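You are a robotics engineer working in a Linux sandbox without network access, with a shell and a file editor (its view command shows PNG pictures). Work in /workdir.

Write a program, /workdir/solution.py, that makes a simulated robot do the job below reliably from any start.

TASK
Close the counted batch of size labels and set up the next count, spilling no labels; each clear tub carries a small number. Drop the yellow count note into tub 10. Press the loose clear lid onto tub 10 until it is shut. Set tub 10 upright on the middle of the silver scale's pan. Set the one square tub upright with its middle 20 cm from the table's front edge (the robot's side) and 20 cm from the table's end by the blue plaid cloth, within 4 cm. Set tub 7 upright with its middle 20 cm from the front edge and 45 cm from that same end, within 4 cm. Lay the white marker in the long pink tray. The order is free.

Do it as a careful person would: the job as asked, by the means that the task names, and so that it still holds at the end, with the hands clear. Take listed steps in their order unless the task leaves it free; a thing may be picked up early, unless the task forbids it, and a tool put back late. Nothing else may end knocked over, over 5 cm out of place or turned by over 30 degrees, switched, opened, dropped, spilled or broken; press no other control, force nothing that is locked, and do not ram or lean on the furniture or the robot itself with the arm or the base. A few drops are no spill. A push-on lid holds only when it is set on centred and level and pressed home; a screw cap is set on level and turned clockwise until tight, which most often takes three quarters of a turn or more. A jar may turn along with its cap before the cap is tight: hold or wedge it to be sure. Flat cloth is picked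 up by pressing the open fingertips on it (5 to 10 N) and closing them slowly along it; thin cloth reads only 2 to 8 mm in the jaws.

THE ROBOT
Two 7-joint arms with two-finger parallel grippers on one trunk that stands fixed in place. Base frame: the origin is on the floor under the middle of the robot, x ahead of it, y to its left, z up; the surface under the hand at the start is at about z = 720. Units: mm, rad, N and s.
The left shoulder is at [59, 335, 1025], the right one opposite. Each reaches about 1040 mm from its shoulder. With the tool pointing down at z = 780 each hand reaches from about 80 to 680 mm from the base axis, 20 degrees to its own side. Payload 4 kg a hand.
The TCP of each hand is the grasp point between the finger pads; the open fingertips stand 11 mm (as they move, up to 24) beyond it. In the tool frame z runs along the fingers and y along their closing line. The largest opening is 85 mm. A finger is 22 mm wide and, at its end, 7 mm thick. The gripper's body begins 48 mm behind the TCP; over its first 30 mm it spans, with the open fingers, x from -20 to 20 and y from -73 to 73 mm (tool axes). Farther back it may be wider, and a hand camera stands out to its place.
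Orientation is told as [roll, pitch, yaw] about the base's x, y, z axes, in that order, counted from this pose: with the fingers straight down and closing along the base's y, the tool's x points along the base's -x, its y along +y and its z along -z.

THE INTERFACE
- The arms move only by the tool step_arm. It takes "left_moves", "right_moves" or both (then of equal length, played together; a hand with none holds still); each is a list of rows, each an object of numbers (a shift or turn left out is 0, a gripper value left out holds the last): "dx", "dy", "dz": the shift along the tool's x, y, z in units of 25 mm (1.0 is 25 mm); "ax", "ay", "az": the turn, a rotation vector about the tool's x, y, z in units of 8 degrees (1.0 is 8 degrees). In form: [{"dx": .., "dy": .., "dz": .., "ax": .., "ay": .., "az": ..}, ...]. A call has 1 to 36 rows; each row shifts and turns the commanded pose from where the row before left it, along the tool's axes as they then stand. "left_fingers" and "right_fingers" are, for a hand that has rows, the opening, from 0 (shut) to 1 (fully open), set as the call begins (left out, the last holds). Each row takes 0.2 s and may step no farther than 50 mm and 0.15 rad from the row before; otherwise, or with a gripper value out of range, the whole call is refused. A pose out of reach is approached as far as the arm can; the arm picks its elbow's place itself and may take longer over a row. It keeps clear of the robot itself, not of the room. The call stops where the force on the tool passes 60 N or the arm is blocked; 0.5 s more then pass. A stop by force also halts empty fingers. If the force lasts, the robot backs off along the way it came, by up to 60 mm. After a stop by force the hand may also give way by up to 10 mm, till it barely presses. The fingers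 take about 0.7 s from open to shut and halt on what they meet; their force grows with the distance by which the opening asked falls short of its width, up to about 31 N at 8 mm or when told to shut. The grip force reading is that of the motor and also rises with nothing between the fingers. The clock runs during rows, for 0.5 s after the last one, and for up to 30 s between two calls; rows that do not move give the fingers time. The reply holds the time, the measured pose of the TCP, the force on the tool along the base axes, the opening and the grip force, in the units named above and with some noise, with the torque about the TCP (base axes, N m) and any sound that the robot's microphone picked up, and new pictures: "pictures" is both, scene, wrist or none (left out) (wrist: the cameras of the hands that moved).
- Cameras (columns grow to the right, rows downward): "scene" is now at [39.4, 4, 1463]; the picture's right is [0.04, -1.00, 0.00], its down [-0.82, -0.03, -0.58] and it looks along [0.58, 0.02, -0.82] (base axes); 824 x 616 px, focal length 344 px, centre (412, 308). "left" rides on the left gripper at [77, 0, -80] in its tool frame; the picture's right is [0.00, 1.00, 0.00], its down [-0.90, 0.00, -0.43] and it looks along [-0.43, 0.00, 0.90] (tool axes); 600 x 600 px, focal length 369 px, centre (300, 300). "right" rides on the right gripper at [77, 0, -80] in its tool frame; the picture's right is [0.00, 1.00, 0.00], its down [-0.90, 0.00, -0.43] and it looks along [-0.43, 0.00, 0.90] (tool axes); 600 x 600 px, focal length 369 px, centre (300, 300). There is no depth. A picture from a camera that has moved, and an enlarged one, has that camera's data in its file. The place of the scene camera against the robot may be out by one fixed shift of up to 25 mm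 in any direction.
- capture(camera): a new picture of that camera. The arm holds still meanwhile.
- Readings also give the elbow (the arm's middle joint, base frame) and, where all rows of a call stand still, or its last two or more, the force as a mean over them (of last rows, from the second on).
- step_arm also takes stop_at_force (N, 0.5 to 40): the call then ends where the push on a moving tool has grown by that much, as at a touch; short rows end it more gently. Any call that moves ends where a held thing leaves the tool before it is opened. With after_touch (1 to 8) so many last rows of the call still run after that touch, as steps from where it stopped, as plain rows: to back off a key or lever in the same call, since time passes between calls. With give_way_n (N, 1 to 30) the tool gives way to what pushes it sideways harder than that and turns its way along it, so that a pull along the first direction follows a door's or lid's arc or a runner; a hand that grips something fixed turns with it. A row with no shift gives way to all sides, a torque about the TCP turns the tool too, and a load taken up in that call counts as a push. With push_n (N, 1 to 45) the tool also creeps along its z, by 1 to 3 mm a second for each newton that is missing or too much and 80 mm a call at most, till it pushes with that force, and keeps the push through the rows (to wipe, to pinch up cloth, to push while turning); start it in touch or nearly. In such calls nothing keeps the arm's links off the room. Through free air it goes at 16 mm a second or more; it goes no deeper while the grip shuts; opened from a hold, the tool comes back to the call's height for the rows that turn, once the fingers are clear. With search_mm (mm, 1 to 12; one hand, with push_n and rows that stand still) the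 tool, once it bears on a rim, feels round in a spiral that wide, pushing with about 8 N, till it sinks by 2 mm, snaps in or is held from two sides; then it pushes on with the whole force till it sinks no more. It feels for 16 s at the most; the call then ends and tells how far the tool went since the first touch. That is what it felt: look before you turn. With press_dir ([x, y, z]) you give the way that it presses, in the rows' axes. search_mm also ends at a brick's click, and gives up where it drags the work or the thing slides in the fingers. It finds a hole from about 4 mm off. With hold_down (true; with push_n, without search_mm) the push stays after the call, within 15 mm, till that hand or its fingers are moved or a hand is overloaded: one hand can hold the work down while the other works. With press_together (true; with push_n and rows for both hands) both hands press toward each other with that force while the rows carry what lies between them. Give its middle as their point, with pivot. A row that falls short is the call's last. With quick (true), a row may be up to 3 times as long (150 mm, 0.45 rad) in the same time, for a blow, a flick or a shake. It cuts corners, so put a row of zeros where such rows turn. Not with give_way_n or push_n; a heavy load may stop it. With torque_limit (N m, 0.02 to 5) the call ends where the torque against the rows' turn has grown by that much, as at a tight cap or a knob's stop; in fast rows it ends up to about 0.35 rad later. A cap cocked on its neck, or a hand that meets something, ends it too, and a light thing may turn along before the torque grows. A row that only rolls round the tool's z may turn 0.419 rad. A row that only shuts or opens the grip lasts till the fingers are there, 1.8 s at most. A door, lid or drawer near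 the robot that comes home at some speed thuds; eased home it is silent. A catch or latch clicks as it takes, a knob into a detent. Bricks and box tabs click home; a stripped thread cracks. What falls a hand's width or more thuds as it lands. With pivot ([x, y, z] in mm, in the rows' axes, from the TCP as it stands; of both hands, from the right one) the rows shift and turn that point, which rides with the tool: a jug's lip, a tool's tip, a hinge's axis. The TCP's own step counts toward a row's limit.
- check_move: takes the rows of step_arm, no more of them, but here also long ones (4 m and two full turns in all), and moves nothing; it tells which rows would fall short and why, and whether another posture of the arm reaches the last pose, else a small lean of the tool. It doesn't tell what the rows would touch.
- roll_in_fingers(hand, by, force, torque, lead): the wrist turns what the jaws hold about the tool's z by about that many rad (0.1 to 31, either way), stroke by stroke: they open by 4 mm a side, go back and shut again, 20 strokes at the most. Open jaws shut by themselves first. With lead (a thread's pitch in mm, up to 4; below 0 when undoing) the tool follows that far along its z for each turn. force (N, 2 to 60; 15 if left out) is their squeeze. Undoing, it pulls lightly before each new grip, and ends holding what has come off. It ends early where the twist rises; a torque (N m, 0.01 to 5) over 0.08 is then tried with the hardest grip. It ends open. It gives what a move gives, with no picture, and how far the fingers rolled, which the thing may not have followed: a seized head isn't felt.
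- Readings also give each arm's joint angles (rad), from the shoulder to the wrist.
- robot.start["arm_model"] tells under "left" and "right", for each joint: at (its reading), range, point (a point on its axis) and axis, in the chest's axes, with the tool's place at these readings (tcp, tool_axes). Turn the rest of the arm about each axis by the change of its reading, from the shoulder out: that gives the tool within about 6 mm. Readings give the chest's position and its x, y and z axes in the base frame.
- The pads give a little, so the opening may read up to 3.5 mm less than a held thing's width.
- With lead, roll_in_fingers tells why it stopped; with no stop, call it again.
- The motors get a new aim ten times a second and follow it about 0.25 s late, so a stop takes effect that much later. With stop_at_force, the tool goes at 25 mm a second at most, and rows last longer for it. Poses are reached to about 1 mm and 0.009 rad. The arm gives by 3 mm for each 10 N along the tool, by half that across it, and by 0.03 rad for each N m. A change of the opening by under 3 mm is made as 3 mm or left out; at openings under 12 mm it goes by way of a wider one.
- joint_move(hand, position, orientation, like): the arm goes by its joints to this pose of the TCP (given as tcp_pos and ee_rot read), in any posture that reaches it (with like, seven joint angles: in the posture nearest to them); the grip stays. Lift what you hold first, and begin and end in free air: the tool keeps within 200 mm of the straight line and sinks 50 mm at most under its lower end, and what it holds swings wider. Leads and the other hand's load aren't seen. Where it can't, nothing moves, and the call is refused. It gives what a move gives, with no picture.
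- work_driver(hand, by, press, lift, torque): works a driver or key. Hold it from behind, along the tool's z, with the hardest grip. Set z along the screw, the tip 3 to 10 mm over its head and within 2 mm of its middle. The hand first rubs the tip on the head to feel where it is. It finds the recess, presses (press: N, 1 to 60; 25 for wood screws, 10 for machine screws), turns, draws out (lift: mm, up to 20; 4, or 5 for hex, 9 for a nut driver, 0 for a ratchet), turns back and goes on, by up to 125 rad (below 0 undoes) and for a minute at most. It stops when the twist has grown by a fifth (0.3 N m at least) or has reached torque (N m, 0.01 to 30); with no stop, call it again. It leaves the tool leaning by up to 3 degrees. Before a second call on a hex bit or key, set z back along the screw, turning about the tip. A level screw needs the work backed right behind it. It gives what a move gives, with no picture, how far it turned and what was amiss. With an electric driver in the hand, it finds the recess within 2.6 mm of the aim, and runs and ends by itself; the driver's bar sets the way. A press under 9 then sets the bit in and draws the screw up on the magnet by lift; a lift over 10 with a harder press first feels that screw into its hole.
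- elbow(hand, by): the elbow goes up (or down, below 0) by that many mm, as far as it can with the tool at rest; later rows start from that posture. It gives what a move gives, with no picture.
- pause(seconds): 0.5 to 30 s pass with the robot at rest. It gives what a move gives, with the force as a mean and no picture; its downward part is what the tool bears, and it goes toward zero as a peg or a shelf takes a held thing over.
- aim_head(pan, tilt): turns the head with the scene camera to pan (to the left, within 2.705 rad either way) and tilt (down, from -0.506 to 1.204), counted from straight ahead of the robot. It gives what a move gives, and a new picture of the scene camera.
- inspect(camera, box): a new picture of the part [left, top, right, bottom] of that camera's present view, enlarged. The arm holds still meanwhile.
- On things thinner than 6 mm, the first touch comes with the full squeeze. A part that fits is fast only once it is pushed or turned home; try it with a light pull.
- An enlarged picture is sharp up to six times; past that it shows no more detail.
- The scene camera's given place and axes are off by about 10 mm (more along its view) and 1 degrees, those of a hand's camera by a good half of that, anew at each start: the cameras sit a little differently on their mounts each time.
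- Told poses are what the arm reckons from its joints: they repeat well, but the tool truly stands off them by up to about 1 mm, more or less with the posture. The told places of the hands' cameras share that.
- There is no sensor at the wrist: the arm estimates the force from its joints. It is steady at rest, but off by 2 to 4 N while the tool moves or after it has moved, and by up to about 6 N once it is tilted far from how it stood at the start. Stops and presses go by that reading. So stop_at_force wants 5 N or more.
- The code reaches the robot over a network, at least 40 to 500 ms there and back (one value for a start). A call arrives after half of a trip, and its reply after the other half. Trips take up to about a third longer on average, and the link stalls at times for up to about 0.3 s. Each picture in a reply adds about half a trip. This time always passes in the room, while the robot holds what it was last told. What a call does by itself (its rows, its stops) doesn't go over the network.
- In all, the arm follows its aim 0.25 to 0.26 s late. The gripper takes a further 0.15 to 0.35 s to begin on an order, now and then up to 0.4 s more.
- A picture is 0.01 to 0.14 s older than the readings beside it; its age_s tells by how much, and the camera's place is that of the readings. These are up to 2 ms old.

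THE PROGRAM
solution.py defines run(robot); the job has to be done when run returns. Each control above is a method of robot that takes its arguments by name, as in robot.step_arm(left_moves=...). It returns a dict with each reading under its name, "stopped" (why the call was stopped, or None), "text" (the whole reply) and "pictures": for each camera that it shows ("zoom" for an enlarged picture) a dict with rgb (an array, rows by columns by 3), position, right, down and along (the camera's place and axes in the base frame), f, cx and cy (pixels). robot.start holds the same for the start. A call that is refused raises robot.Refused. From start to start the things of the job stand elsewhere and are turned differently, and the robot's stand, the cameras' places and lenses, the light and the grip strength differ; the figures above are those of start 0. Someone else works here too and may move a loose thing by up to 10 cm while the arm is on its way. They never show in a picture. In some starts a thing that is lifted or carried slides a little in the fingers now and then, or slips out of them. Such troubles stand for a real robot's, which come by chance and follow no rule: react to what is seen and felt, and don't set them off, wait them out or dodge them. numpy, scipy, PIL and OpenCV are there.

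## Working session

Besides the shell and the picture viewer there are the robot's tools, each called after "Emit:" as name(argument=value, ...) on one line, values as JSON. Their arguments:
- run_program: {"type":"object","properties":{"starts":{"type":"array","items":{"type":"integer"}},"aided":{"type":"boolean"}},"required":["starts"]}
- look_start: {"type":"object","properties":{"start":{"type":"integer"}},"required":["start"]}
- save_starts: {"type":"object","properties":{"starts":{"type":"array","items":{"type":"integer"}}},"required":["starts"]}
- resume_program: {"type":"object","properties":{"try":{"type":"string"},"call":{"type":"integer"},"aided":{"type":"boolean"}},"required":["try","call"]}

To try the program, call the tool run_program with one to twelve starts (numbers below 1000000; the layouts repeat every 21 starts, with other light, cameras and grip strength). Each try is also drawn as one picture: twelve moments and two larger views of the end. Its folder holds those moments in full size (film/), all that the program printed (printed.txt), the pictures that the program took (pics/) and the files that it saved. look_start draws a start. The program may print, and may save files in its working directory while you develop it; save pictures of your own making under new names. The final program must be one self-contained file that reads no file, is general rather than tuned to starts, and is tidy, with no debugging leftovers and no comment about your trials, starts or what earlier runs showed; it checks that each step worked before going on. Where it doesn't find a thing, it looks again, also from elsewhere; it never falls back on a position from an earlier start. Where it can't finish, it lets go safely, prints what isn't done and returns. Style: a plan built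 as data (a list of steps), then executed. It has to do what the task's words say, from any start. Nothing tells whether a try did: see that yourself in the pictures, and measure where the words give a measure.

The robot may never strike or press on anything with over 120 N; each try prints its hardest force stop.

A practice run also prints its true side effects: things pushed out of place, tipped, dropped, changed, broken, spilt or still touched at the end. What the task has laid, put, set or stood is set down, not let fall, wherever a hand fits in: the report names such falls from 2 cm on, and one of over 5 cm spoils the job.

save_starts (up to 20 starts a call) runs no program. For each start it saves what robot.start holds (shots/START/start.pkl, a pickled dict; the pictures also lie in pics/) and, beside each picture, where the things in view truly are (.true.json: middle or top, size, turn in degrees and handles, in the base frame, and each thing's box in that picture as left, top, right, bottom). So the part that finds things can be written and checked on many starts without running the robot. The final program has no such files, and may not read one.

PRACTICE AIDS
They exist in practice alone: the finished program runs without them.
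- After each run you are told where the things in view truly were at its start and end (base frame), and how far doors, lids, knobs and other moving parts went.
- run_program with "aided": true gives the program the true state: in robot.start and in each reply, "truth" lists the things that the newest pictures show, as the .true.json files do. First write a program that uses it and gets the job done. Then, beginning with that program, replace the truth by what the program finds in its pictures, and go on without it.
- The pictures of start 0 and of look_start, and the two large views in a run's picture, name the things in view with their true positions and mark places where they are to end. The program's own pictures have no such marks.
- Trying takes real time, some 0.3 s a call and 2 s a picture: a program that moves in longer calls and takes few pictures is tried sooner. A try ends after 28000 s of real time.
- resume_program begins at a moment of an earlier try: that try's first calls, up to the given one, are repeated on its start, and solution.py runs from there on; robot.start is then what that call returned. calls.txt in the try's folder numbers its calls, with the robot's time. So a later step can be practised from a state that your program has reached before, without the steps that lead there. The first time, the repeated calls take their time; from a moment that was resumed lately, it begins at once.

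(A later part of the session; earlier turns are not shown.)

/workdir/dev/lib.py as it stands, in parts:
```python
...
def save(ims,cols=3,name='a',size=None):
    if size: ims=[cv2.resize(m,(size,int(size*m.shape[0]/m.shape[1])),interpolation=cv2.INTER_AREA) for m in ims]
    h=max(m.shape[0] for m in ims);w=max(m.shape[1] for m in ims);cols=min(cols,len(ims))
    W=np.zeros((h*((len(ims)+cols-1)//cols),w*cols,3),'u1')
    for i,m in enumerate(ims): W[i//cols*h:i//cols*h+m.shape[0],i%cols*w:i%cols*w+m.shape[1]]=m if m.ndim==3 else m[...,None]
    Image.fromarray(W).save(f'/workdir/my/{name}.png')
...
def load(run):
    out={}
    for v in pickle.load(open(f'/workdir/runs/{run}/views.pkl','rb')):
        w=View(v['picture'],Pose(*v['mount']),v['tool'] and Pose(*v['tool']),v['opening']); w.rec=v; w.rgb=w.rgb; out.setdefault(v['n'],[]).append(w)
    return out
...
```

View /workdir/my/a.png

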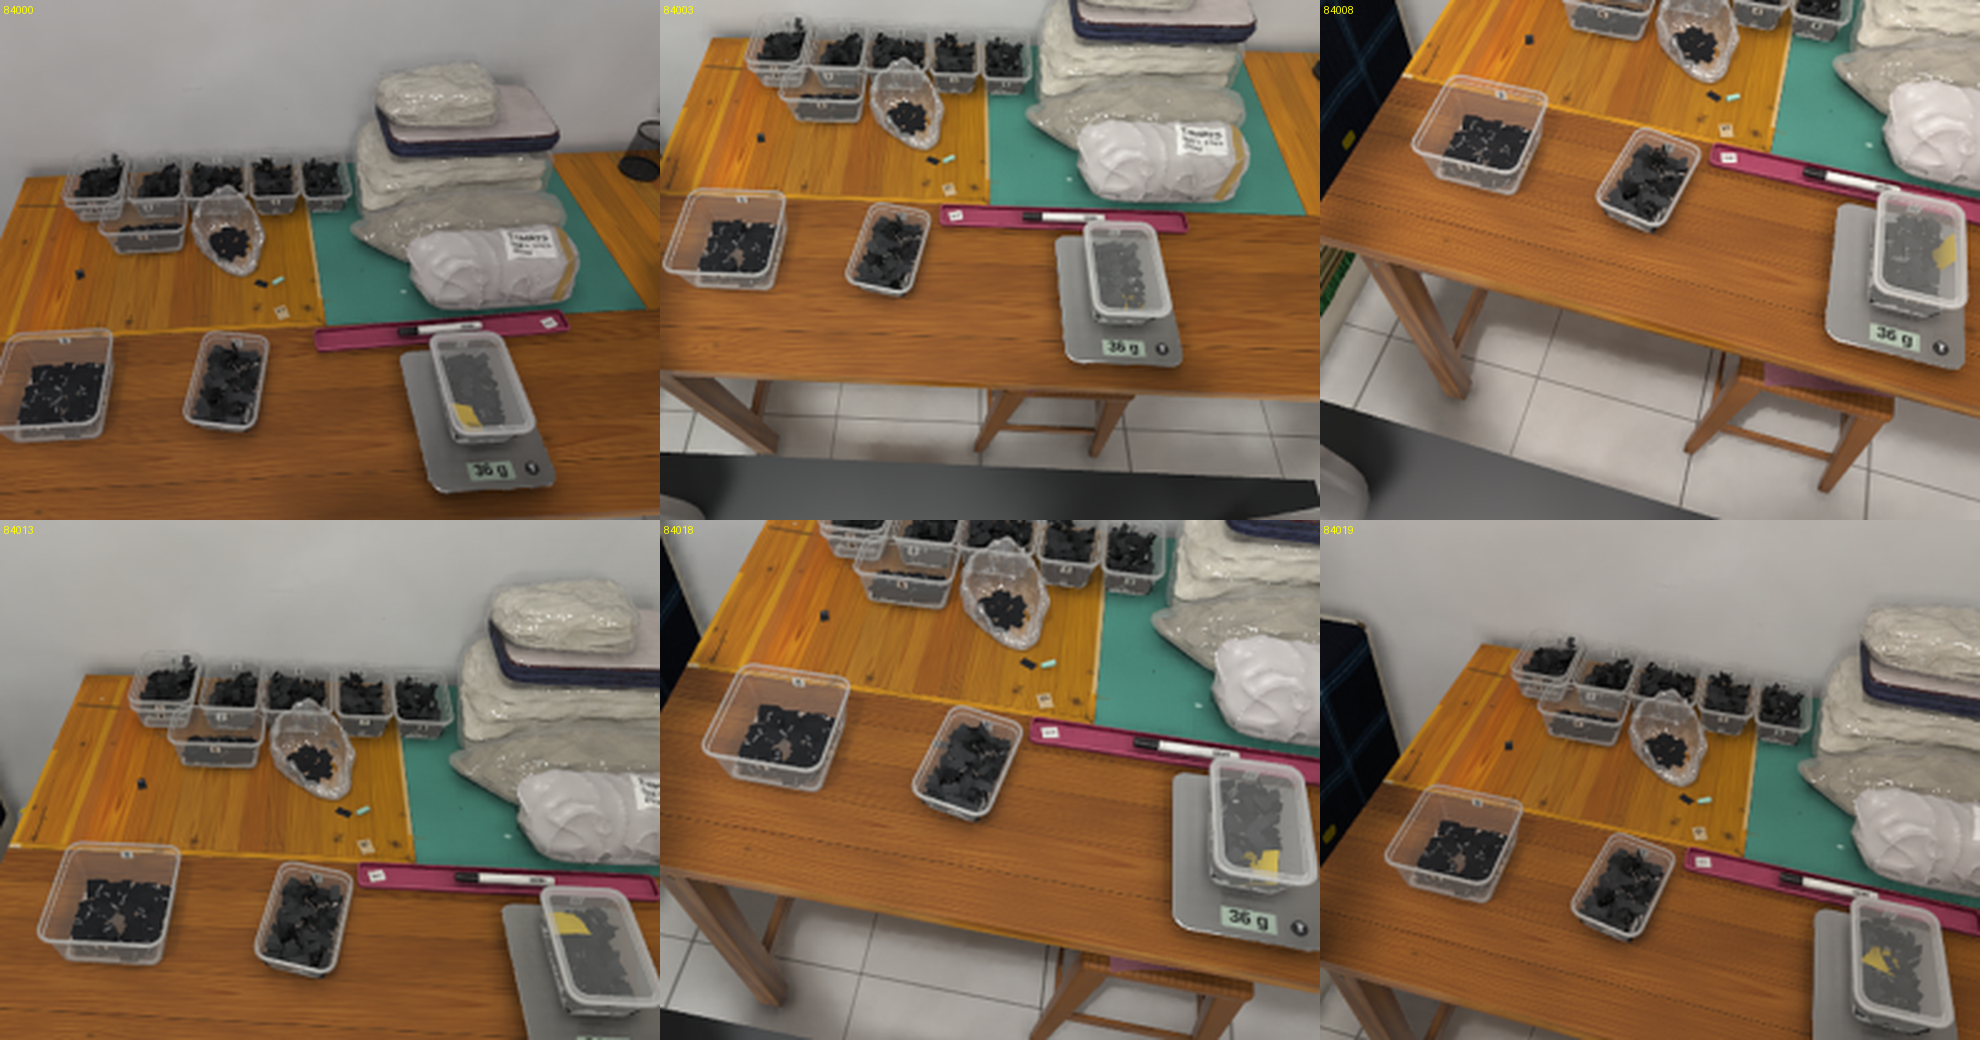

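```bash
cd /workdir && ls runs/104_start84005/pics | grep -v json | tail -16 | tr '\n' ' '; sed -n '272,305p' runs/104_start84005/calls.txt | tr '\n' ';'; grep -n "^def \|^class \|    def " solution.py | sed -n '1,200p'
```

```text
282_right.png 284_right.png 287_left.png 290_left.png 306_left.png 311_right.png 313_right.png 314_zoom.png 318_right.png 335_right.png 337_right.png 339_right.png 343_right.png 345_right.png 349_left.png 352_left.png 272 549.0 s joint_move;273 549.4 s capture;274 549.9 s inspect;275 553.9 s joint_move;276 555.7 s step_arm;277 556.8 s step_arm;278 557.1 s capture;279 558.9 s step_arm;280 561.2 s step_arm;281 562.6 s step_arm;282 564.1 s step_arm;283 565.1 s step_arm;284 566.9 s step_arm;285 571.4 s step_arm;286 575.0 s step_arm;287 576.7 s step_arm;288 577.7 s step_arm;289 579.3 s step_arm;290 580.8 s step_arm;291 583.6 s joint_move;292 585.5 s step_arm;293 586.5 s step_arm;294 586.8 s capture;295 591.3 s joint_move;296 591.7 s capture;297 593.5 s step_arm;298 593.8 s capture;299 595.5 s step_arm;300 597.8 s joint_move;301 598.8 s step_arm;302 599.2 s capture;303 600.8 s step_arm;304 601.1 s capture;305 610.6 s joint_move;27:class Trouble(Exception):
31:class Blocked(Trouble):
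37:def turn(axis, degrees):
41:def rotvec(matrix):
45:def heading(degrees):
49:def bearing(vector):
53:def wrap(degrees, period=360.0):
57:def norm(vector):
61:def at_height(point, z):
65:def down(yaw):
71:class Pose:
75:    def __matmul__(self, other):
78:    def inverse(self):
81:    def apply(self, points):
84:    def shifted(self, by):
87:    def backed(self, mm):
90:    def toward(self, other, part):
94:    def gap(self, other):
99:    def yaw(self):
103:    def facing(self):
108:    def tilt(self):
112:def level(point, yaw):
116:def tips_at(point, axes):
123:class Kinematics:
128:    def __init__(self, start, side):
138:    def forward(self, joints):
147:    def solve(self, goal, joints, rounds, ease=0.0):
163:    def posture(self, goal):
173:    def margin(self, route):
190:class Link:
193:    def __init__(self, robot):
198:    def __call__(self, control, **arguments):
207:def pale(r, g, b):
211:def bright(r, g, b):
215:def yellow(r, g, b):
219:def pink(r, g, b):
223:def green(r, g, b):
227:def grey(r, g, b):
231:def wooden(r, g, b):
235:def gripper_parts(opening):
245:class View:
248:    def __init__(self, picture, mount=None, tool=None, opening=OPEN):
263:    def pixels(self, points):
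267:    def rays(self, pixels):
272:    def sample(self, cue, points):
280:    def differs_from(self, other):
285:    def grain(self, points):
290:def grid(xs, ys, z=0.0):
294:def patch(views, cue, pose, xs, ys):
302:def landmarks(view):
324:def shared_marks(marks_a, marks_b):
333:def crossing(camera_a, rays_a, camera_b, rays_b):
342:def find_mounts(views, owners):
352:    def mounts(x):
355:    def errors(x):
375:class Shape:
390:    def outline(self):
406:    def distance(self, pose, points):
413:    def underside(self):
418:def contrast(shape, sample):
427:def search(shape, views, middle, reach, yaws=(-90, 90), count=4):
470:def edge_offsets(shape, view, pose, slack):
488:def fit(shape, views, pose, free=FLAT, slacks=(4.0, 2.5, 1.6, 1.6)):
510:def support(shape, views, pose):
545:class TableCorner(Shape):
548:    def outline(self):
554:def cloth_side(views):
565:def has_wide_rim(views, pose):
573:def has_whole_rim(shape, views, pose):
586:def vetted(shape, views, pose):
605:def sticker(shape, end):
611:def read_number(view, frame):
641:def hand_points(opening):
650:def spaced(route, mm, degrees):
659:class Hand:
660:    def __init__(self, link, side):
670:    def pose(self):
676:    def opening(self):
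679:    def step(self, rows, opening=None, **options):
689:    def follow(self, route, stride, **options):
702:    def move(self, *route, stride=35, **options):
709:    def settle(self, goal):
714:    def lower(self, goal, early):
725:    def feel(self, expected):
731:    def ease_off(self):
738:    def grip(self, opening):
743:    def rise(self):
752:    def travel(self, goal, opening=OPEN):
764:    def swing(self, goal):
773:    def reaches(self, route, margin=0.15):
779:    def vantage(self, point, distance, yaw=None, ray=-Z, slants=(0, 12, 24, 36)):
796:    def capture(self):
800:    def look(self):
804:    def wait_for_rest(self):
815:    def magnify(self, point, half=45):
822:    def put_back(self):
841:def standing(shape, pose):
846:def match(shape, views, guess, in_sight, loose=False):
863:def match_around(shape, views, known, in_sight):
870:class World:
873:    def __init__(self, robot):
890:    def use(self, hand):
897:    def park(self):
900:    def is_parked(self):
903:    def hand_for(self, point):
909:    def survey(self):
921:    def take_stock(self):
937:    def has_stock(self):
940:    def candidates(self, shape, views, heights=None):
951:    def leads(self, shape):
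959:    def look_at(self, shape, pose, hand=None, aslant=False):
970:    def heights(self, shape):
976:    def is_borne(self, shape, pose):
983:    def examine(self, shape, lead, hand, aslant):
999:    def locate(self, shape, hand=None):
1014:    def note_place(self, shape, pose):
1021:    def number_on(self, shape, pose):
1042:    def is_still_there(self, shape, hand):
1052:    def confirm(self, shape, hand):
1057:    def let_go(self):
1070:    def room(self, points, apart_from=()):
1075:    def under(self, shape, pose):
1081:    def hand_room(self, route, opening, apart_from=()):
1085:    def on_table(self, from_front, from_end, height=0.0):
1088:    def from_edges(self, point):
1102:class Grip:
1110:def wall_grips(shape, pose):
1123:def rim_grips(shape, pose):
1131:def barrel_grips(shape, pose):
1145:class Carry:
1152:def ways_over(world, shape, goal):
1169:def plan_carry(world, shape, goals):
1200:def fetch(world, shape, plan):
1225:def release(world, pose, opening):
1233:def see_to_rest(world, shape):
1254:def release_rim(world, pose):
1263:def transfer(world, shape, goals, onto=None):
1279:def stands_at(pose, point, mm):
1288:def note_pinch(world, hand, table, point):
1301:def slide_note(world, hand):
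1325:def take_note(world, hand):
1350:def way_to_drop(hand, tub):
1364:def drop_note(world):
1383:def note_is_in_tub(world):
1401:def lid_seats(tub):
1406:def lid_has_snapped(world):
1410:def sight_seat(world, hand, hold, seat):
1431:def set_lid_on(world):
1443:def upright_over(hand, point):
1449:def press_lid(world):
1473:def find_lid(world):
1492:def shut_tub(world):
1505:def tub_is_shut(world):
1511:def pan_middle(world):
1515:def weigh_tub(world):
1520:def tub_is_on_scale(world):
1525:def set_tub(world, shape, from_front, from_end):
1530:def tub_is_set(world, shape, from_front, from_end):
1534:def lay_marker(world):
1542:def marker_is_in_tray(world):
1551:class Step:
1571:def recover(world, words, trouble):
1579:def perform(world, step):
1595:def work_through(world):
1607:def run(robot):
```

```bash
cd /workdir && sed -n 1,26p solution.py; sed -n 373,417p solution.py; sed -n 520,545p solution.py; sed -n 636,840p solution.py; sed -n 1095,1286p solution.py
```

```text
"""Closes the counted batch of size labels in tub 10 and sets up the next count.

The hand cameras survey the table, which also calibrates them, and things are found by their
outlines. The job is the list PLAN at the end of this file: each of its steps has a check that
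looks whether its aim holds, and an act that is repeated until it does. Units: mm, degrees, N.
"""
import math
from dataclasses import dataclass, replace
from functools import cache
from itertools import combinations, product

import cv2
import numpy as np
from scipy.optimize import least_squares
from scipy.spatial.distance import cdist
from scipy.spatial.transform import Rotation

X, Y, Z = np.eye(3)
TABLE_Z = 720.0
WORK_MIDDLE, WORK_REACH = np.array([620.0, 0.0, TABLE_Z]), (360, 600)
TRAVEL_Z = 900.0            # the TCP crosses the table at this height or above
TIP = 24.3                  # nearly shut fingertips stand this far beyond the TCP
OPEN = 85.0
FINGERS_DOWN = np.diag([-1.0, 1.0, -1.0])



@dataclass(frozen=True)
class Shape:
    """A thing as its outline from above: a rounded rectangle, long along its own x."""
    name: str
    length: float
    width: float
    corner: float
    height: float           # of the outline over what the thing stands on
    cue: object             # what is higher inside the outline than outside
    band: float = 0.0       # the width of the rim, if only that shows
    number: str = ""
    sure: float = 0.68      # the share of the outline that has to show
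    in_sight: float = 0.75  # the share of it that a close look has in sight, glare aside
    blur: float = 0.7       # how far off the outline its edge may show, besides a pixel
    beyond: tuple = (0.0, 2.0)      # how far the body stands past the outline's ends, and over it

    def outline(self):
        """Points along the outline and their outward normals."""
        points, normals = [], []
        for side in range(4):
            out, along = heading(90 * side), heading(90 * side + 90)
            size = np.array([self.length, self.width])[[side % 2, 1 - side % 2]]
            deep, wide = size / 2 - self.corner
            count = max(2, min(20, round(wide / 2.5)))
            for part in (np.arange(count) + 0.5) / count * 2 - 1:
                points.append((deep + self.corner) * out + part * wide * along)
                normals.append(out)
            for angle in (22.5, 45, 67.5) if self.corner > 10 else ():
                normals.append(heading(90 * side + angle))
                points.append(deep * out + wide * along + self.corner * normals[-1])
        return np.array(points), np.array(normals)

    def distance(self, pose, points):
        """How far points lie outside the thing's body."""
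        local = pose.inverse().apply(points)
        core = np.array([self.length / 2 + self.beyond[0], self.width / 2]) - self.corner
        beside = np.linalg.norm(np.maximum(abs(local[..., :2]) - core, 0), axis=-1) - self.corner
        return np.maximum(beside, local[..., 2] - self.beyond[1])

    def underside(self):
        body = replace(self, length=self.length + 2 * self.beyond[0])
        return body.outline()[0] - self.height * Z


        glare = view.sample(pale, pose.apply([points + 3 * normals]))[0] > pale(235, 235, 235)
        weights.append((np.isfinite(step) & (hits[-1] | ~glare)) / grain ** 3)
    hits, weights = np.array(hits), np.array(weights)
    seen = weights.sum(axis=0) > 0
    if not seen.any():
        return 0.0, 0.0
    shares = (hits * weights).sum(axis=0)[seen] / weights.sum(axis=0)[seen]
    return float(shares.mean()), float(seen.mean())


NOTE = Shape("the note", 46, 45.5, 0, 1, yellow, sure=0.55, blur=1.2)
LID = Shape("the lid", 161.5, 109.7, 22, 4, pale, band=10)
TUB_10 = Shape("tub 10", 158.6, 106.8, 20.5, 56.5, pale, band=4.5, number="10")
TUB_7 = Shape("tub 7", 158.4, 105.3, 20.5, 42.4, pale, band=4.5, number="7")
SQUARE_TUB = Shape("the square tub", 158.7, 158.7, 20.5, 71.2, pale, band=4.5, sure=0.64, blur=1.3)
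SHUT_TUB = replace(LID, name="tub 10 with its lid", height=58, sure=0.5, in_sight=0.5)
SCALE = Shape("the scale", 219.5, 169, 20, 17.5, grey, sure=0.6, blur=2.0)
TRAY = Shape("the tray", 420, 43, 7, 7.5, pink, beyond=(0, 3.5))
MARKER = Shape("the marker", 107, 14.4, 0, 7, pale, beyond=(30, 7))
LID_ON_TUB = 59.0           # the height of the loose lid's outline over the table
MARKER_IN_TRAY = 11.0
NOTE_YELLOW = 0.9
HALF_TURN = level((0, 0, 0), 180)


class TableCorner(Shape):
CAMERA = np.array([77.0, 0.0, -80.0])
SIGHT = turn(Y, -15) @ Z    # a line of sight of the hand camera that passes clear of the fingers


@cache
def hand_points(opening):
    """Points that fill out the fingers, the gripper's body and the camera, in the tool frame."""
    body = np.array(list(product((-38, 38), (-55, 55), (-80, -150))))
    camera = CAMERA + np.array(list(product((-25, 25), (-48, 48), (-30, 16))))
    points = [a + part * (b - a) for corners in gripper_parts(opening) + [body, camera]
              for a, b in combinations(corners, 2) for part in (0, 0.5, 1)]
    return np.unique(np.round(points), axis=0)


def spaced(route, mm, degrees):
    """The poses of a route, filled in to no more than this far apart."""
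    poses = [route[0]]
    for a, b in zip(route, route[1:]):
        count = max(1, math.ceil(max(np.divide(a.gap(b), (mm, degrees)))))
        poses += [a.toward(b, (k + 1) / count) for k in range(count)]
    return poses


class Hand:
    def __init__(self, link, side):
        self.link, self.side = link, side
        self.sign = 1 if side == "left" else -1
        self.arm = Kinematics(link.robot.start, side)
        self.shoulder = np.array([59.0, 335.0 * self.sign, 1025.0])
        self.rest = Pose(np.array([400.0, 520.0 * self.sign, 1040.0]), down(90 * self.sign))
        self.mount = None
        self.taken_at = None        # where the hand closed on what it holds

    @property
    def pose(self):
        readings = self.link.readings
        axes = Rotation.from_euler("xyz", readings[f"{self.side}_ee_rot"]).as_matrix()
        return Pose(np.array(readings[f"{self.side}_tcp_pos"], float), axes @ FINGERS_DOWN)

    @property
    def opening(self):
        return min(max(self.link.readings[f"{self.side}_grip_width"], 0.0), OPEN)

    def step(self, rows, opening=None, **options):
        options[f"{self.side}_moves"] = rows
        if opening is not None:
            options[f"{self.side}_fingers"] = opening / OPEN
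        reply = self.link("step_arm", **options)
        if "left the tool" in (reply["stopped"] or ""):
            self.taken_at = None
            raise Trouble(f"what the {self.side} hand held has left its fingers")
        return reply

    def follow(self, route, stride, **options):
        """Moves in straight lines, stride mm to a row; tells why it stopped, or None."""
        poses = spaced([self.pose, *route], stride, min(7.0, max(2.0, stride / 4)))
        steps = [a.inverse() @ b for a, b in zip(poses, poses[1:])]
        rows = [dict(zip(("dx", "dy", "dz", "ax", "ay", "az"),
                         np.r_[step.p / 25, np.degrees(rotvec(step.R)) / 8].tolist()))
                for step in steps]
        for first in range(0, len(rows), 36):
            stopped = self.step(rows[first:first + 36], **options)["stopped"]
            if stopped:
                return stopped
        return None

    def move(self, *route, stride=35, **options):
        stopped = self.follow(route, stride, **options)
        if stopped:
            raise Trouble(f"the {self.side} hand met something: {stopped}")
        if self.pose.gap(route[-1])[0] > 8:
            raise Trouble(f"the {self.side} hand did not get where it was sent")

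    def settle(self, goal):
        for _ in range(3):
            if max(np.divide(self.pose.gap(goal), (0.6, 0.4))) > 1:
                self.move(goal, stride=10)

    def lower(self, goal, early):
        """Goes slowly down to the goal or to a touch, and gives how far above the goal it ended.

        A touch that comes more than early mm too soon is felt for once more."""
        for _ in range(2):
            self.follow([goal], 2.5, stop_at_force=5)
            short = self.pose.p[2] - goal.p[2]
            if short < early:
                break
        return short

    def feel(self, expected):
        """Brings the fingertips onto the surface that they should meet at about this pose."""
        self.move(expected.shifted(6 * Z), stride=10, stop_at_force=8)
        if not 1.5 < self.lower(expected.shifted(-6 * Z), early=10) < 10:
            raise Trouble(f"the {self.side} hand did not feel the surface where it should be")

    def ease_off(self):
        """Lifts the fingertips off what they press on, by about a millimetre at most."""
        pressed = self.pose.p[2]
        for _ in range(12):
            if self.pose.p[2] < pressed + 0.6:
                self.move(self.pose.shifted(0.8 * Z))

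    def grip(self, opening):
        self.step([{}], opening)
        self.step([{}])
        return self.opening

    def rise(self):
        """Draws the hand back along its fingers, and up to the height for travel."""
        here = self.pose
        if here.p[2] < TRAVEL_Z - 5:
            out = here.backed(min(60.0, TRAVEL_Z - here.p[2]))
            routes = [[out, Pose(at_height(out.p, TRAVEL_Z) - inward * heading(bearing(
                out.p - self.shoulder)), out.R)] for inward in (0, 40, 80)]
            self.follow(max(routes, key=lambda route: min(self.arm.margin(route), 0.1)), 35)

    def travel(self, goal, opening=OPEN):
        """Takes the hand over everything to a pose in free air; what it holds, it keeps."""
        mm, degrees = self.pose.gap(goal)
        low = min(self.pose.p[2], goal.p[2]) < TABLE_Z + 125
        if mm > (30 if low else 150) or degrees > 25 or self.arm.margin([self.pose, goal]) < 0.1:
            self.rise()
            self.swing(Pose(at_height(goal.p, max(goal.p[2], TRAVEL_Z)), goal.R))
        if self.taken_at is None and abs(self.opening - opening) > 3:
            self.step([{}], opening)
        if max(np.divide(self.pose.gap(goal), (3, 2))) > 1:
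            self.move(goal)

    def swing(self, goal):
        posture = self.arm.posture(goal)
        angles = Rotation.from_matrix(goal.R @ FINGERS_DOWN).as_euler("xyz")
        like = {} if posture is None else {"like": posture.tolist()}
        reply = self.link("joint_move", hand=self.side, position=goal.p.tolist(),
                          orientation=angles.tolist(), **like)
        if reply["stopped"]:
            raise Trouble(f"the {self.side} arm was stopped: {reply['stopped']}")

    def reaches(self, route, margin=0.15):
        """Whether the arm can come down to the route's first pose and follow it."""
        first = route[0]
        above = Pose(at_height(first.p, max(first.p[2], TRAVEL_Z)), first.R)
        return self.arm.margin([above, *route]) > margin

    def vantage(self, point, distance, yaw=None, ray=-Z, slants=(0, 12, 24, 36)):
        """A pose within reach in which the camera sees the point, if may be along the ray."""
        yaw = self.pose.facing if yaw is None else yaw
        outward = heading(bearing(point - self.shoulder))
        options = []
        for slant, roll in product(slants, range(0, 360, 20)):
            sight = turn(np.cross(outward, Z), slant) @ ray
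            upright = down(roll)
            axes = Rotation.align_vectors([sight], [upright @ SIGHT])[0].as_matrix() @ upright
            pose = Pose(point - distance * sight - axes @ CAMERA, axes)
            cost = slant / 8 + pose.tilt / 12 + abs(wrap(pose.facing - yaw)) / 80
            options.append((cost, pose))
        for _, pose in sorted(options, key=lambda option: option[0]):
            if pose.p[2] > TABLE_Z + 125 and self.reaches([pose], 0.25):
                return pose
        raise Trouble(f"the {self.side} hand cannot get a view of that place")

    def capture(self):
        picture = self.link("capture", camera=self.side)["pictures"][self.side]
        return picture, self.pose, self.opening

    def look(self):
        picture, tool, opening = self.capture()
        return View(picture, self.mount, tool, opening)

    def wait_for_rest(self):
        """Waits a minute at most for the picture to stay the same; gives it, and whether it did."""
        earlier, same = self.look(), 0
        for _ in range(15):
            self.link("pause", seconds=4)
            view = self.look()
            earlier, same = (view, 0) if view.differs_from(earlier) else (earlier, same + 1)
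            if same == 4:
                break
        return [view], same == 4

    def magnify(self, point, half=45):
        """An enlarged view of the place around a point."""
        readings = View(self.link.readings["pictures"][self.side], self.mount)
        column, row = np.clip(readings.pixels(point), half, 600 - half).astype(int).tolist()
        box = [column - half, row - half, column + half, row + half]
        return View(self.link("inspect", camera=self.side, box=box)["pictures"]["zoom"], self.mount)

    def put_back(self):
        """Brings what is held down again where it was taken."""
        if self.taken_at is not None:
            origin, self.taken_at = self.taken_at, None
            over = Pose(at_height(origin.p, max(self.pose.p[2], origin.p[2] + 15)), origin.R)
            self.follow([over], 15, stop_at_force=8)
            self.lower(Pose(at_height(self.pose.p, origin.p[2]), self.pose.R), early=4)


# ---------------------------------------------------------------- keeping track of the things

THINGS = (NOTE, LID, TUB_10, TUB_7, SQUARE_TUB, SCALE, TRAY, MARKER)
# Looks at the table for each hand: ahead, to its own side, the camera's distance, the hand's yaw.
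SURVEY = ((430, 330, 400, 100), (520, 170, 270, 40), (480, 40, 380, 100),
          (620, -50, 270, 140), (740, 90, 360, 180), (720, 340, 380, 170))
CLOSE = 230.0
STRAYS = 320.0              # a tub once seen close is not sought farther than this from there


HOVER = 110.0
SLIDE = 22.0                # a thing may slide or sag this far down in the fingers
LID_WELL = 3.3              # the lid's sunken middle lies this far under its outline
HEAP = 35.5                 # the labels in a tub lie up to this high over the table


@dataclass
class Grip:
    hold: Pose              # the tool in the thing's frame
    opening: float          # with which the jaws come up to the thing
    widths: tuple           # what they read once they have it
    cost: float
    feel: bool = False      # the fingertips first feel for the surface under them


def wall_grips(shape, pose):
    """An open tub is pinched by the middle of a wall, best the one toward the robot.

    The fingertips stay over the labels, and the outer one meets the wall first."""
    for side, flip, lean in product(range(4), (90, -90), (0, -12, 12, -25, 25)):
        out = heading(90 * side)
        half = (shape.length, shape.width)[side % 2] / 2 - 5
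        axes = turn(np.cross(Z, out), 11) @ turn(out, lean) @ down(90 * side + flip)
        depth = min(19.5, shape.height - HEAP - 11 * abs(axes[2, 0]))
        cost = abs(lean) / 15 + half / 40 + 3 * (pose.R @ out)[0]
        yield Grip(tips_at(half * out + depth * axes[:, 2], axes), 20, (3, 11), cost)


def rim_grips(shape, pose):
    """The lid, and the tub under it, are pinched by the lid's raised rim, best a long side."""
    for side, flip in product(range(4), (90, -90)):
        half = (shape.length, shape.width)[side % 2] / 2 - 5
        hold = tips_at(half * heading(90 * side) - LID_WELL * Z, down(90 * side + flip))
        yield Grip(hold, 26, (8, 15), half / 3, feel=True)


def barrel_grips(shape, pose):
    """The marker is taken across its barrel, with the fingertips just clear of the table."""
    for flip, roll, lean in product((0, 180), (0, -8, 8, -15, 15), (0, -12, 12, -22, 22, -32, 32)):
        axes = turn(X, roll) @ turn(Y, lean) @ down(flip)
        lowest = abs(axes[2, :2]) @ (11, 19)
        tips = 8 * X + axes[:, 2] * (shape.height - lowest) / -axes[2, 2]
        yield Grip(tips_at(tips, axes), 24, (9.5, 17), abs(roll) / 7 + (lean / 18) ** 2, feel=True)


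GRIPS = {TUB_7: wall_grips, SQUARE_TUB: wall_grips, LID: rim_grips, SHUT_TUB: rim_grips,
         MARKER: barrel_grips}


@dataclass
class Carry:
    hand: Hand
    grip: Grip
    way: list               # the thing's poses from over its place to over the goal
    goal: Pose


def ways_over(world, shape, goal):
    """Ways for the thing, each as low as what stands in between allows, with their costs.

    It is best drawn toward the table's front first, out from among its neighbours."""
    start, underside = world.where[shape], shape.underside()
    front = -world.table.R[:, 0]
    pull = min(150.0, (goal.p - start.p) @ front)
    lowest = max(start.p[2] + 18, goal.p[2] + 10)
    for cost, via in [(2, [])] + [(0, [start.shifted(pull * front)])] * int(pull > 30):
        for z in np.arange(lowest, lowest + 100, 4):
            way = [level(at_height(pose.p, z), pose.yaw) for pose in (start, *via, goal)]
            swept = np.array([pose.apply(underside) for pose in spaced(way, 12, 8)])
            if world.room(swept - (SLIDE - 8) * Z, [shape]) > 8:
                yield cost + (z - lowest) / 8 + abs(wrap(goal.yaw - start.yaw)) / 90, way
                break


def plan_carry(world, shape, goals):
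    """The easiest hand, grip, way and goal, such that the arm reaches and the hand hits nothing.

    A grip that has been tried twice gives way to others."""
    start = world.where[shape]
    ways = [(cost + rank / 3, way, goal) for rank, goal in enumerate(goals)
            for cost, way in ways_over(world, shape, goal)]
    options = []
    for hand, (number, grip) in product(world.hands, enumerate(GRIPS[shape](shape, start))):
        approach = [(start @ grip.hold).backed(HOVER), start @ grip.hold]
        room = world.hand_room(approach, grip.opening, [shape, *world.under(shape, start)])
        if room > 1 and hand.reaches(approach):
            choice = shape, hand, number
            drawbacks = max(0.0, 12 - room) / 3 + 4 * max(0, world.grips_tried.count(choice) - 1)
            for cost, way, goal in ways:
                stretch = sum(norm((pose @ grip.hold).p - hand.shoulder) for pose in (start, goal))
                twist = abs(wrap(approach[1].facing - hand.rest.facing))
                cost += grip.cost + stretch / 400 + twist / 300 + drawbacks
                options.append((cost, choice, Carry(hand, grip, way, goal)))
    options.sort(key=lambda option: option[0])
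    for least_room, (_, choice, plan) in product((8, 1), options):
        route = [pose @ plan.grip.hold for pose in (start, *plan.way, plan.goal)]
        route = [route[0].backed(HOVER), *route, route[-1].backed(60)]
        apart_from = [shape, *world.under(shape, plan.goal)]
        if (world.hand_room(route[2:], plan.grip.opening, apart_from) > least_room
                and plan.hand.reaches(route)):
            world.grips_tried.append(choice)
            return plan
    raise Blocked(f"no hand can bring {shape.name} to its place")


def fetch(world, shape, plan):
    """Takes the thing and carries it along the way; gives the tool's pose in the thing's frame."""
    hand, grip = world.use(plan.hand), plan.grip
    hand.travel((world.where[shape] @ grip.hold).backed(HOVER), grip.opening)
    pose = world.confirm(shape, hand)
    grasp = pose @ grip.hold
    hand.move(grasp.backed(35))
    if grip.feel:
        hand.feel(grasp)
        hand.move(hand.pose.shifted(0.7 * Z))
    else:
        hand.move(grasp, stride=10, stop_at_force=8)
    hold = pose.inverse() @ hand.pose
    hand.step([{}], grip.widths[1])
    if not grip.widths[0] < hand.grip(0) < grip.widths[1]:
        raise Trouble(f"the jaws read {hand.opening:.1f} mm on {shape.name}")
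    hand.taken_at, world.carried = hand.pose, (shape, hold)
    hand.move(level(at_height(pose.p, plan.way[0].p[2]), pose.yaw) @ hold, stride=8)
    hand.move(*(pose @ hold for pose in plan.way[1:]), stride=20)
    if not grip.widths[0] < hand.opening < grip.widths[1]:
        hand.taken_at = None
        raise Trouble(f"{shape.name} is no longer in the jaws")
    return hold


def release(world, pose, opening):
    """Opens the fingers; the thing is expected in this pose."""
    hand, (shape, _) = world.working, world.carried
    hand.taken_at = world.carried = None
    world.note_place(shape, pose)
    hand.grip(opening)


def see_to_rest(world, shape):
    """Leaves tub 10, or the lid on it, only once it stands still and clear of the fingers.

    As the labels give way under the note, the light tub may slide whenever it has been touched.
    The fingers stay in its way to stop it, then ease off from it to see whether it stays."""
    hand, pose = world.working, world.where[shape]
    clear = pose.inverse() @ hand.pose
    for _ in range(6):
        views, at_rest = hand.wait_for_rest()
        seen, share = match_around(shape, views, pose, in_sight=0.35)
        if share > 0.4 and max(np.divide(seen.gap(pose), (2.5, 2))) > 1:
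            pose = world.note_place(shape, seen)
            now = pose.inverse() @ hand.pose
            turned = now.toward(clear, 10 / max(now.gap(clear)[1], 10))
            hand.move(pose @ Pose(now.p + np.clip(clear.p - now.p, -8, 8), turned.R), stride=3)
        elif at_rest:
            break
    hand.move(hand.pose.shifted(40 * Z), stride=10)
    return pose


def release_rim(world, pose):
    """Lets go of the lid's rim, with one fingertip kept just over the floor of its well."""
    hand, (shape, _) = world.working, world.carried
    release(world, pose, 24)
    hand.lower(hand.pose.shifted(-4 * Z), early=4)
    hand.ease_off()
    see_to_rest(world, shape)


def transfer(world, shape, goals, onto=None):
    """Brings a thing, just seen, to the easiest of these poses that is free."""
    goals = [goal for goal in goals if set(world.under(shape, goal)) <= {onto}]
    if not goals:
        raise Blocked(f"the place for {shape.name} is taken")
    plan = plan_carry(world, shape, goals)
    landing = plan.goal @ fetch(world, shape, plan)
    if plan.hand.lower(landing.shifted(Z), early=4) > SLIDE:
        raise Trouble(f"{shape.name} met something on its way down")
    if shape is SHUT_TUB:
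        release_rim(world, plan.goal)
    else:
        release(world, plan.goal, 19 if shape is MARKER else plan.grip.opening)
        plan.hand.move(plan.hand.pose.backed(30), stride=10)


def stands_at(pose, point, mm):
    return norm((pose.p - point)[:2]) < mm and abs(pose.p[2] - point[2]) < 6 and pose.tilt < 4


# ---------------------------------------------------------------- the note

NOTE_INSET = 6.0            # the note's middle lies this far inside the table's end to be pinched
```

```bash
cd /workdir && python3 - <<'E'
from PIL import Image, ImageDraw
d='/workdir/runs/104_start84005/pics/'
fs=['311_right','318_right','335_right','337_right','339_right','343_right']
o=Image.new('RGB',(1800,1200))
for i,f in enumerate(fs):
    m=Image.open(d+f+'.png').convert('RGB'); ImageDraw.Draw(m).text((4,4),f,fill=(255,255,0)); o.paste(m,(i%3*600,i//3*600))
o.save('/workdir/my/a.png')
E
```

```text
(no output)
```

View /workdir/my/a.png

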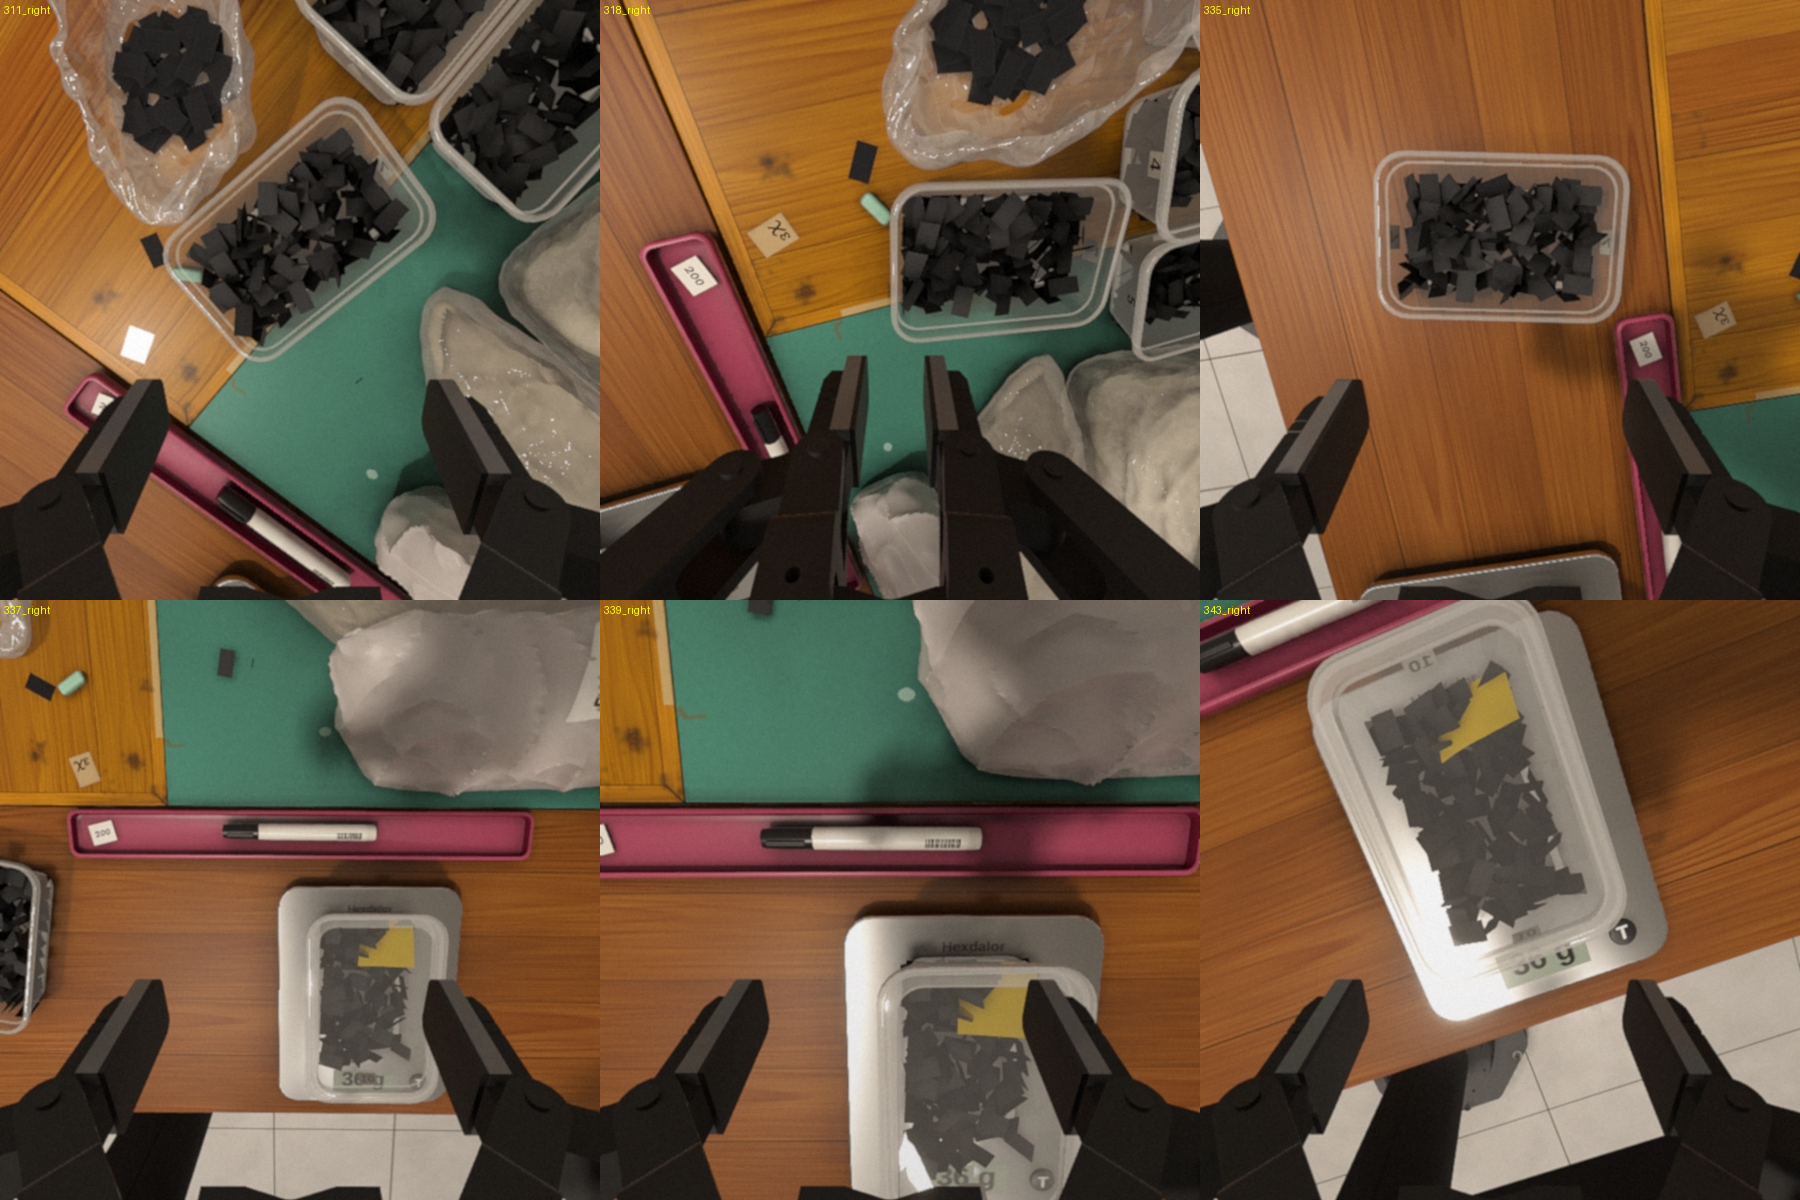

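```bash
cd /workdir && cat > dev/heap.py <<'E'
import sys,glob,json,cv2,numpy as np
def warp(f,x,y,yaw,z,S=6):
    j=json.load(open(f[:-4]+'.json'))
    a=np.radians(yaw); u=np.array([np.cos(a),np.sin(a),0]); v=np.array([-np.sin(a),np.cos(a),0])
    us=np.arange(-82,82,1/S); vs=np.arange(56,-56,-1/S)
    P=np.array([x,y,z])+us[None,:,None]*u+vs[:,None,None]*v
    d=P-j['position']; zz=d@j['along']
    c=j['cx']+j['f']*(d@j['right'])/zz; r=j['cy']+j['f']*(d@j['down'])/zz
    im=cv2.remap(cv2.imread(f),c.astype('f4'),r.astype('f4'),cv2.INTER_CUBIC)
    im=(np.clip(im/255.*1.9,0,1)**0.8*255).astype('u1')
    cv2.putText(im,f.split('/')[-3][-5:]+' '+f.split('/')[-1],(3,18),0,.6,(0,0,255),2)
    return im
def last(r): return sorted(f for f in glob.glob(glob.glob(f'/workdir/runs/{r}*')[0]+'/pics/*.png') if 'zoom' not in f)[-1]
T=[warp(last('104_start84005'),530,-1,-11,748),warp(last('104_start84001'),531,99,-11,748),warp(last('104_start84020'),531,49,-11,748),warp('/workdir/runs/104_start84005/pics/311_right.png',828,-134,-11,748)]
cv2.imwrite('/workdir/my/a.png',np.vstack([np.hstack(T[:2]),np.hstack(T[2:])]))
E
python3 dev/heap.py
```

```text
(no output)
```

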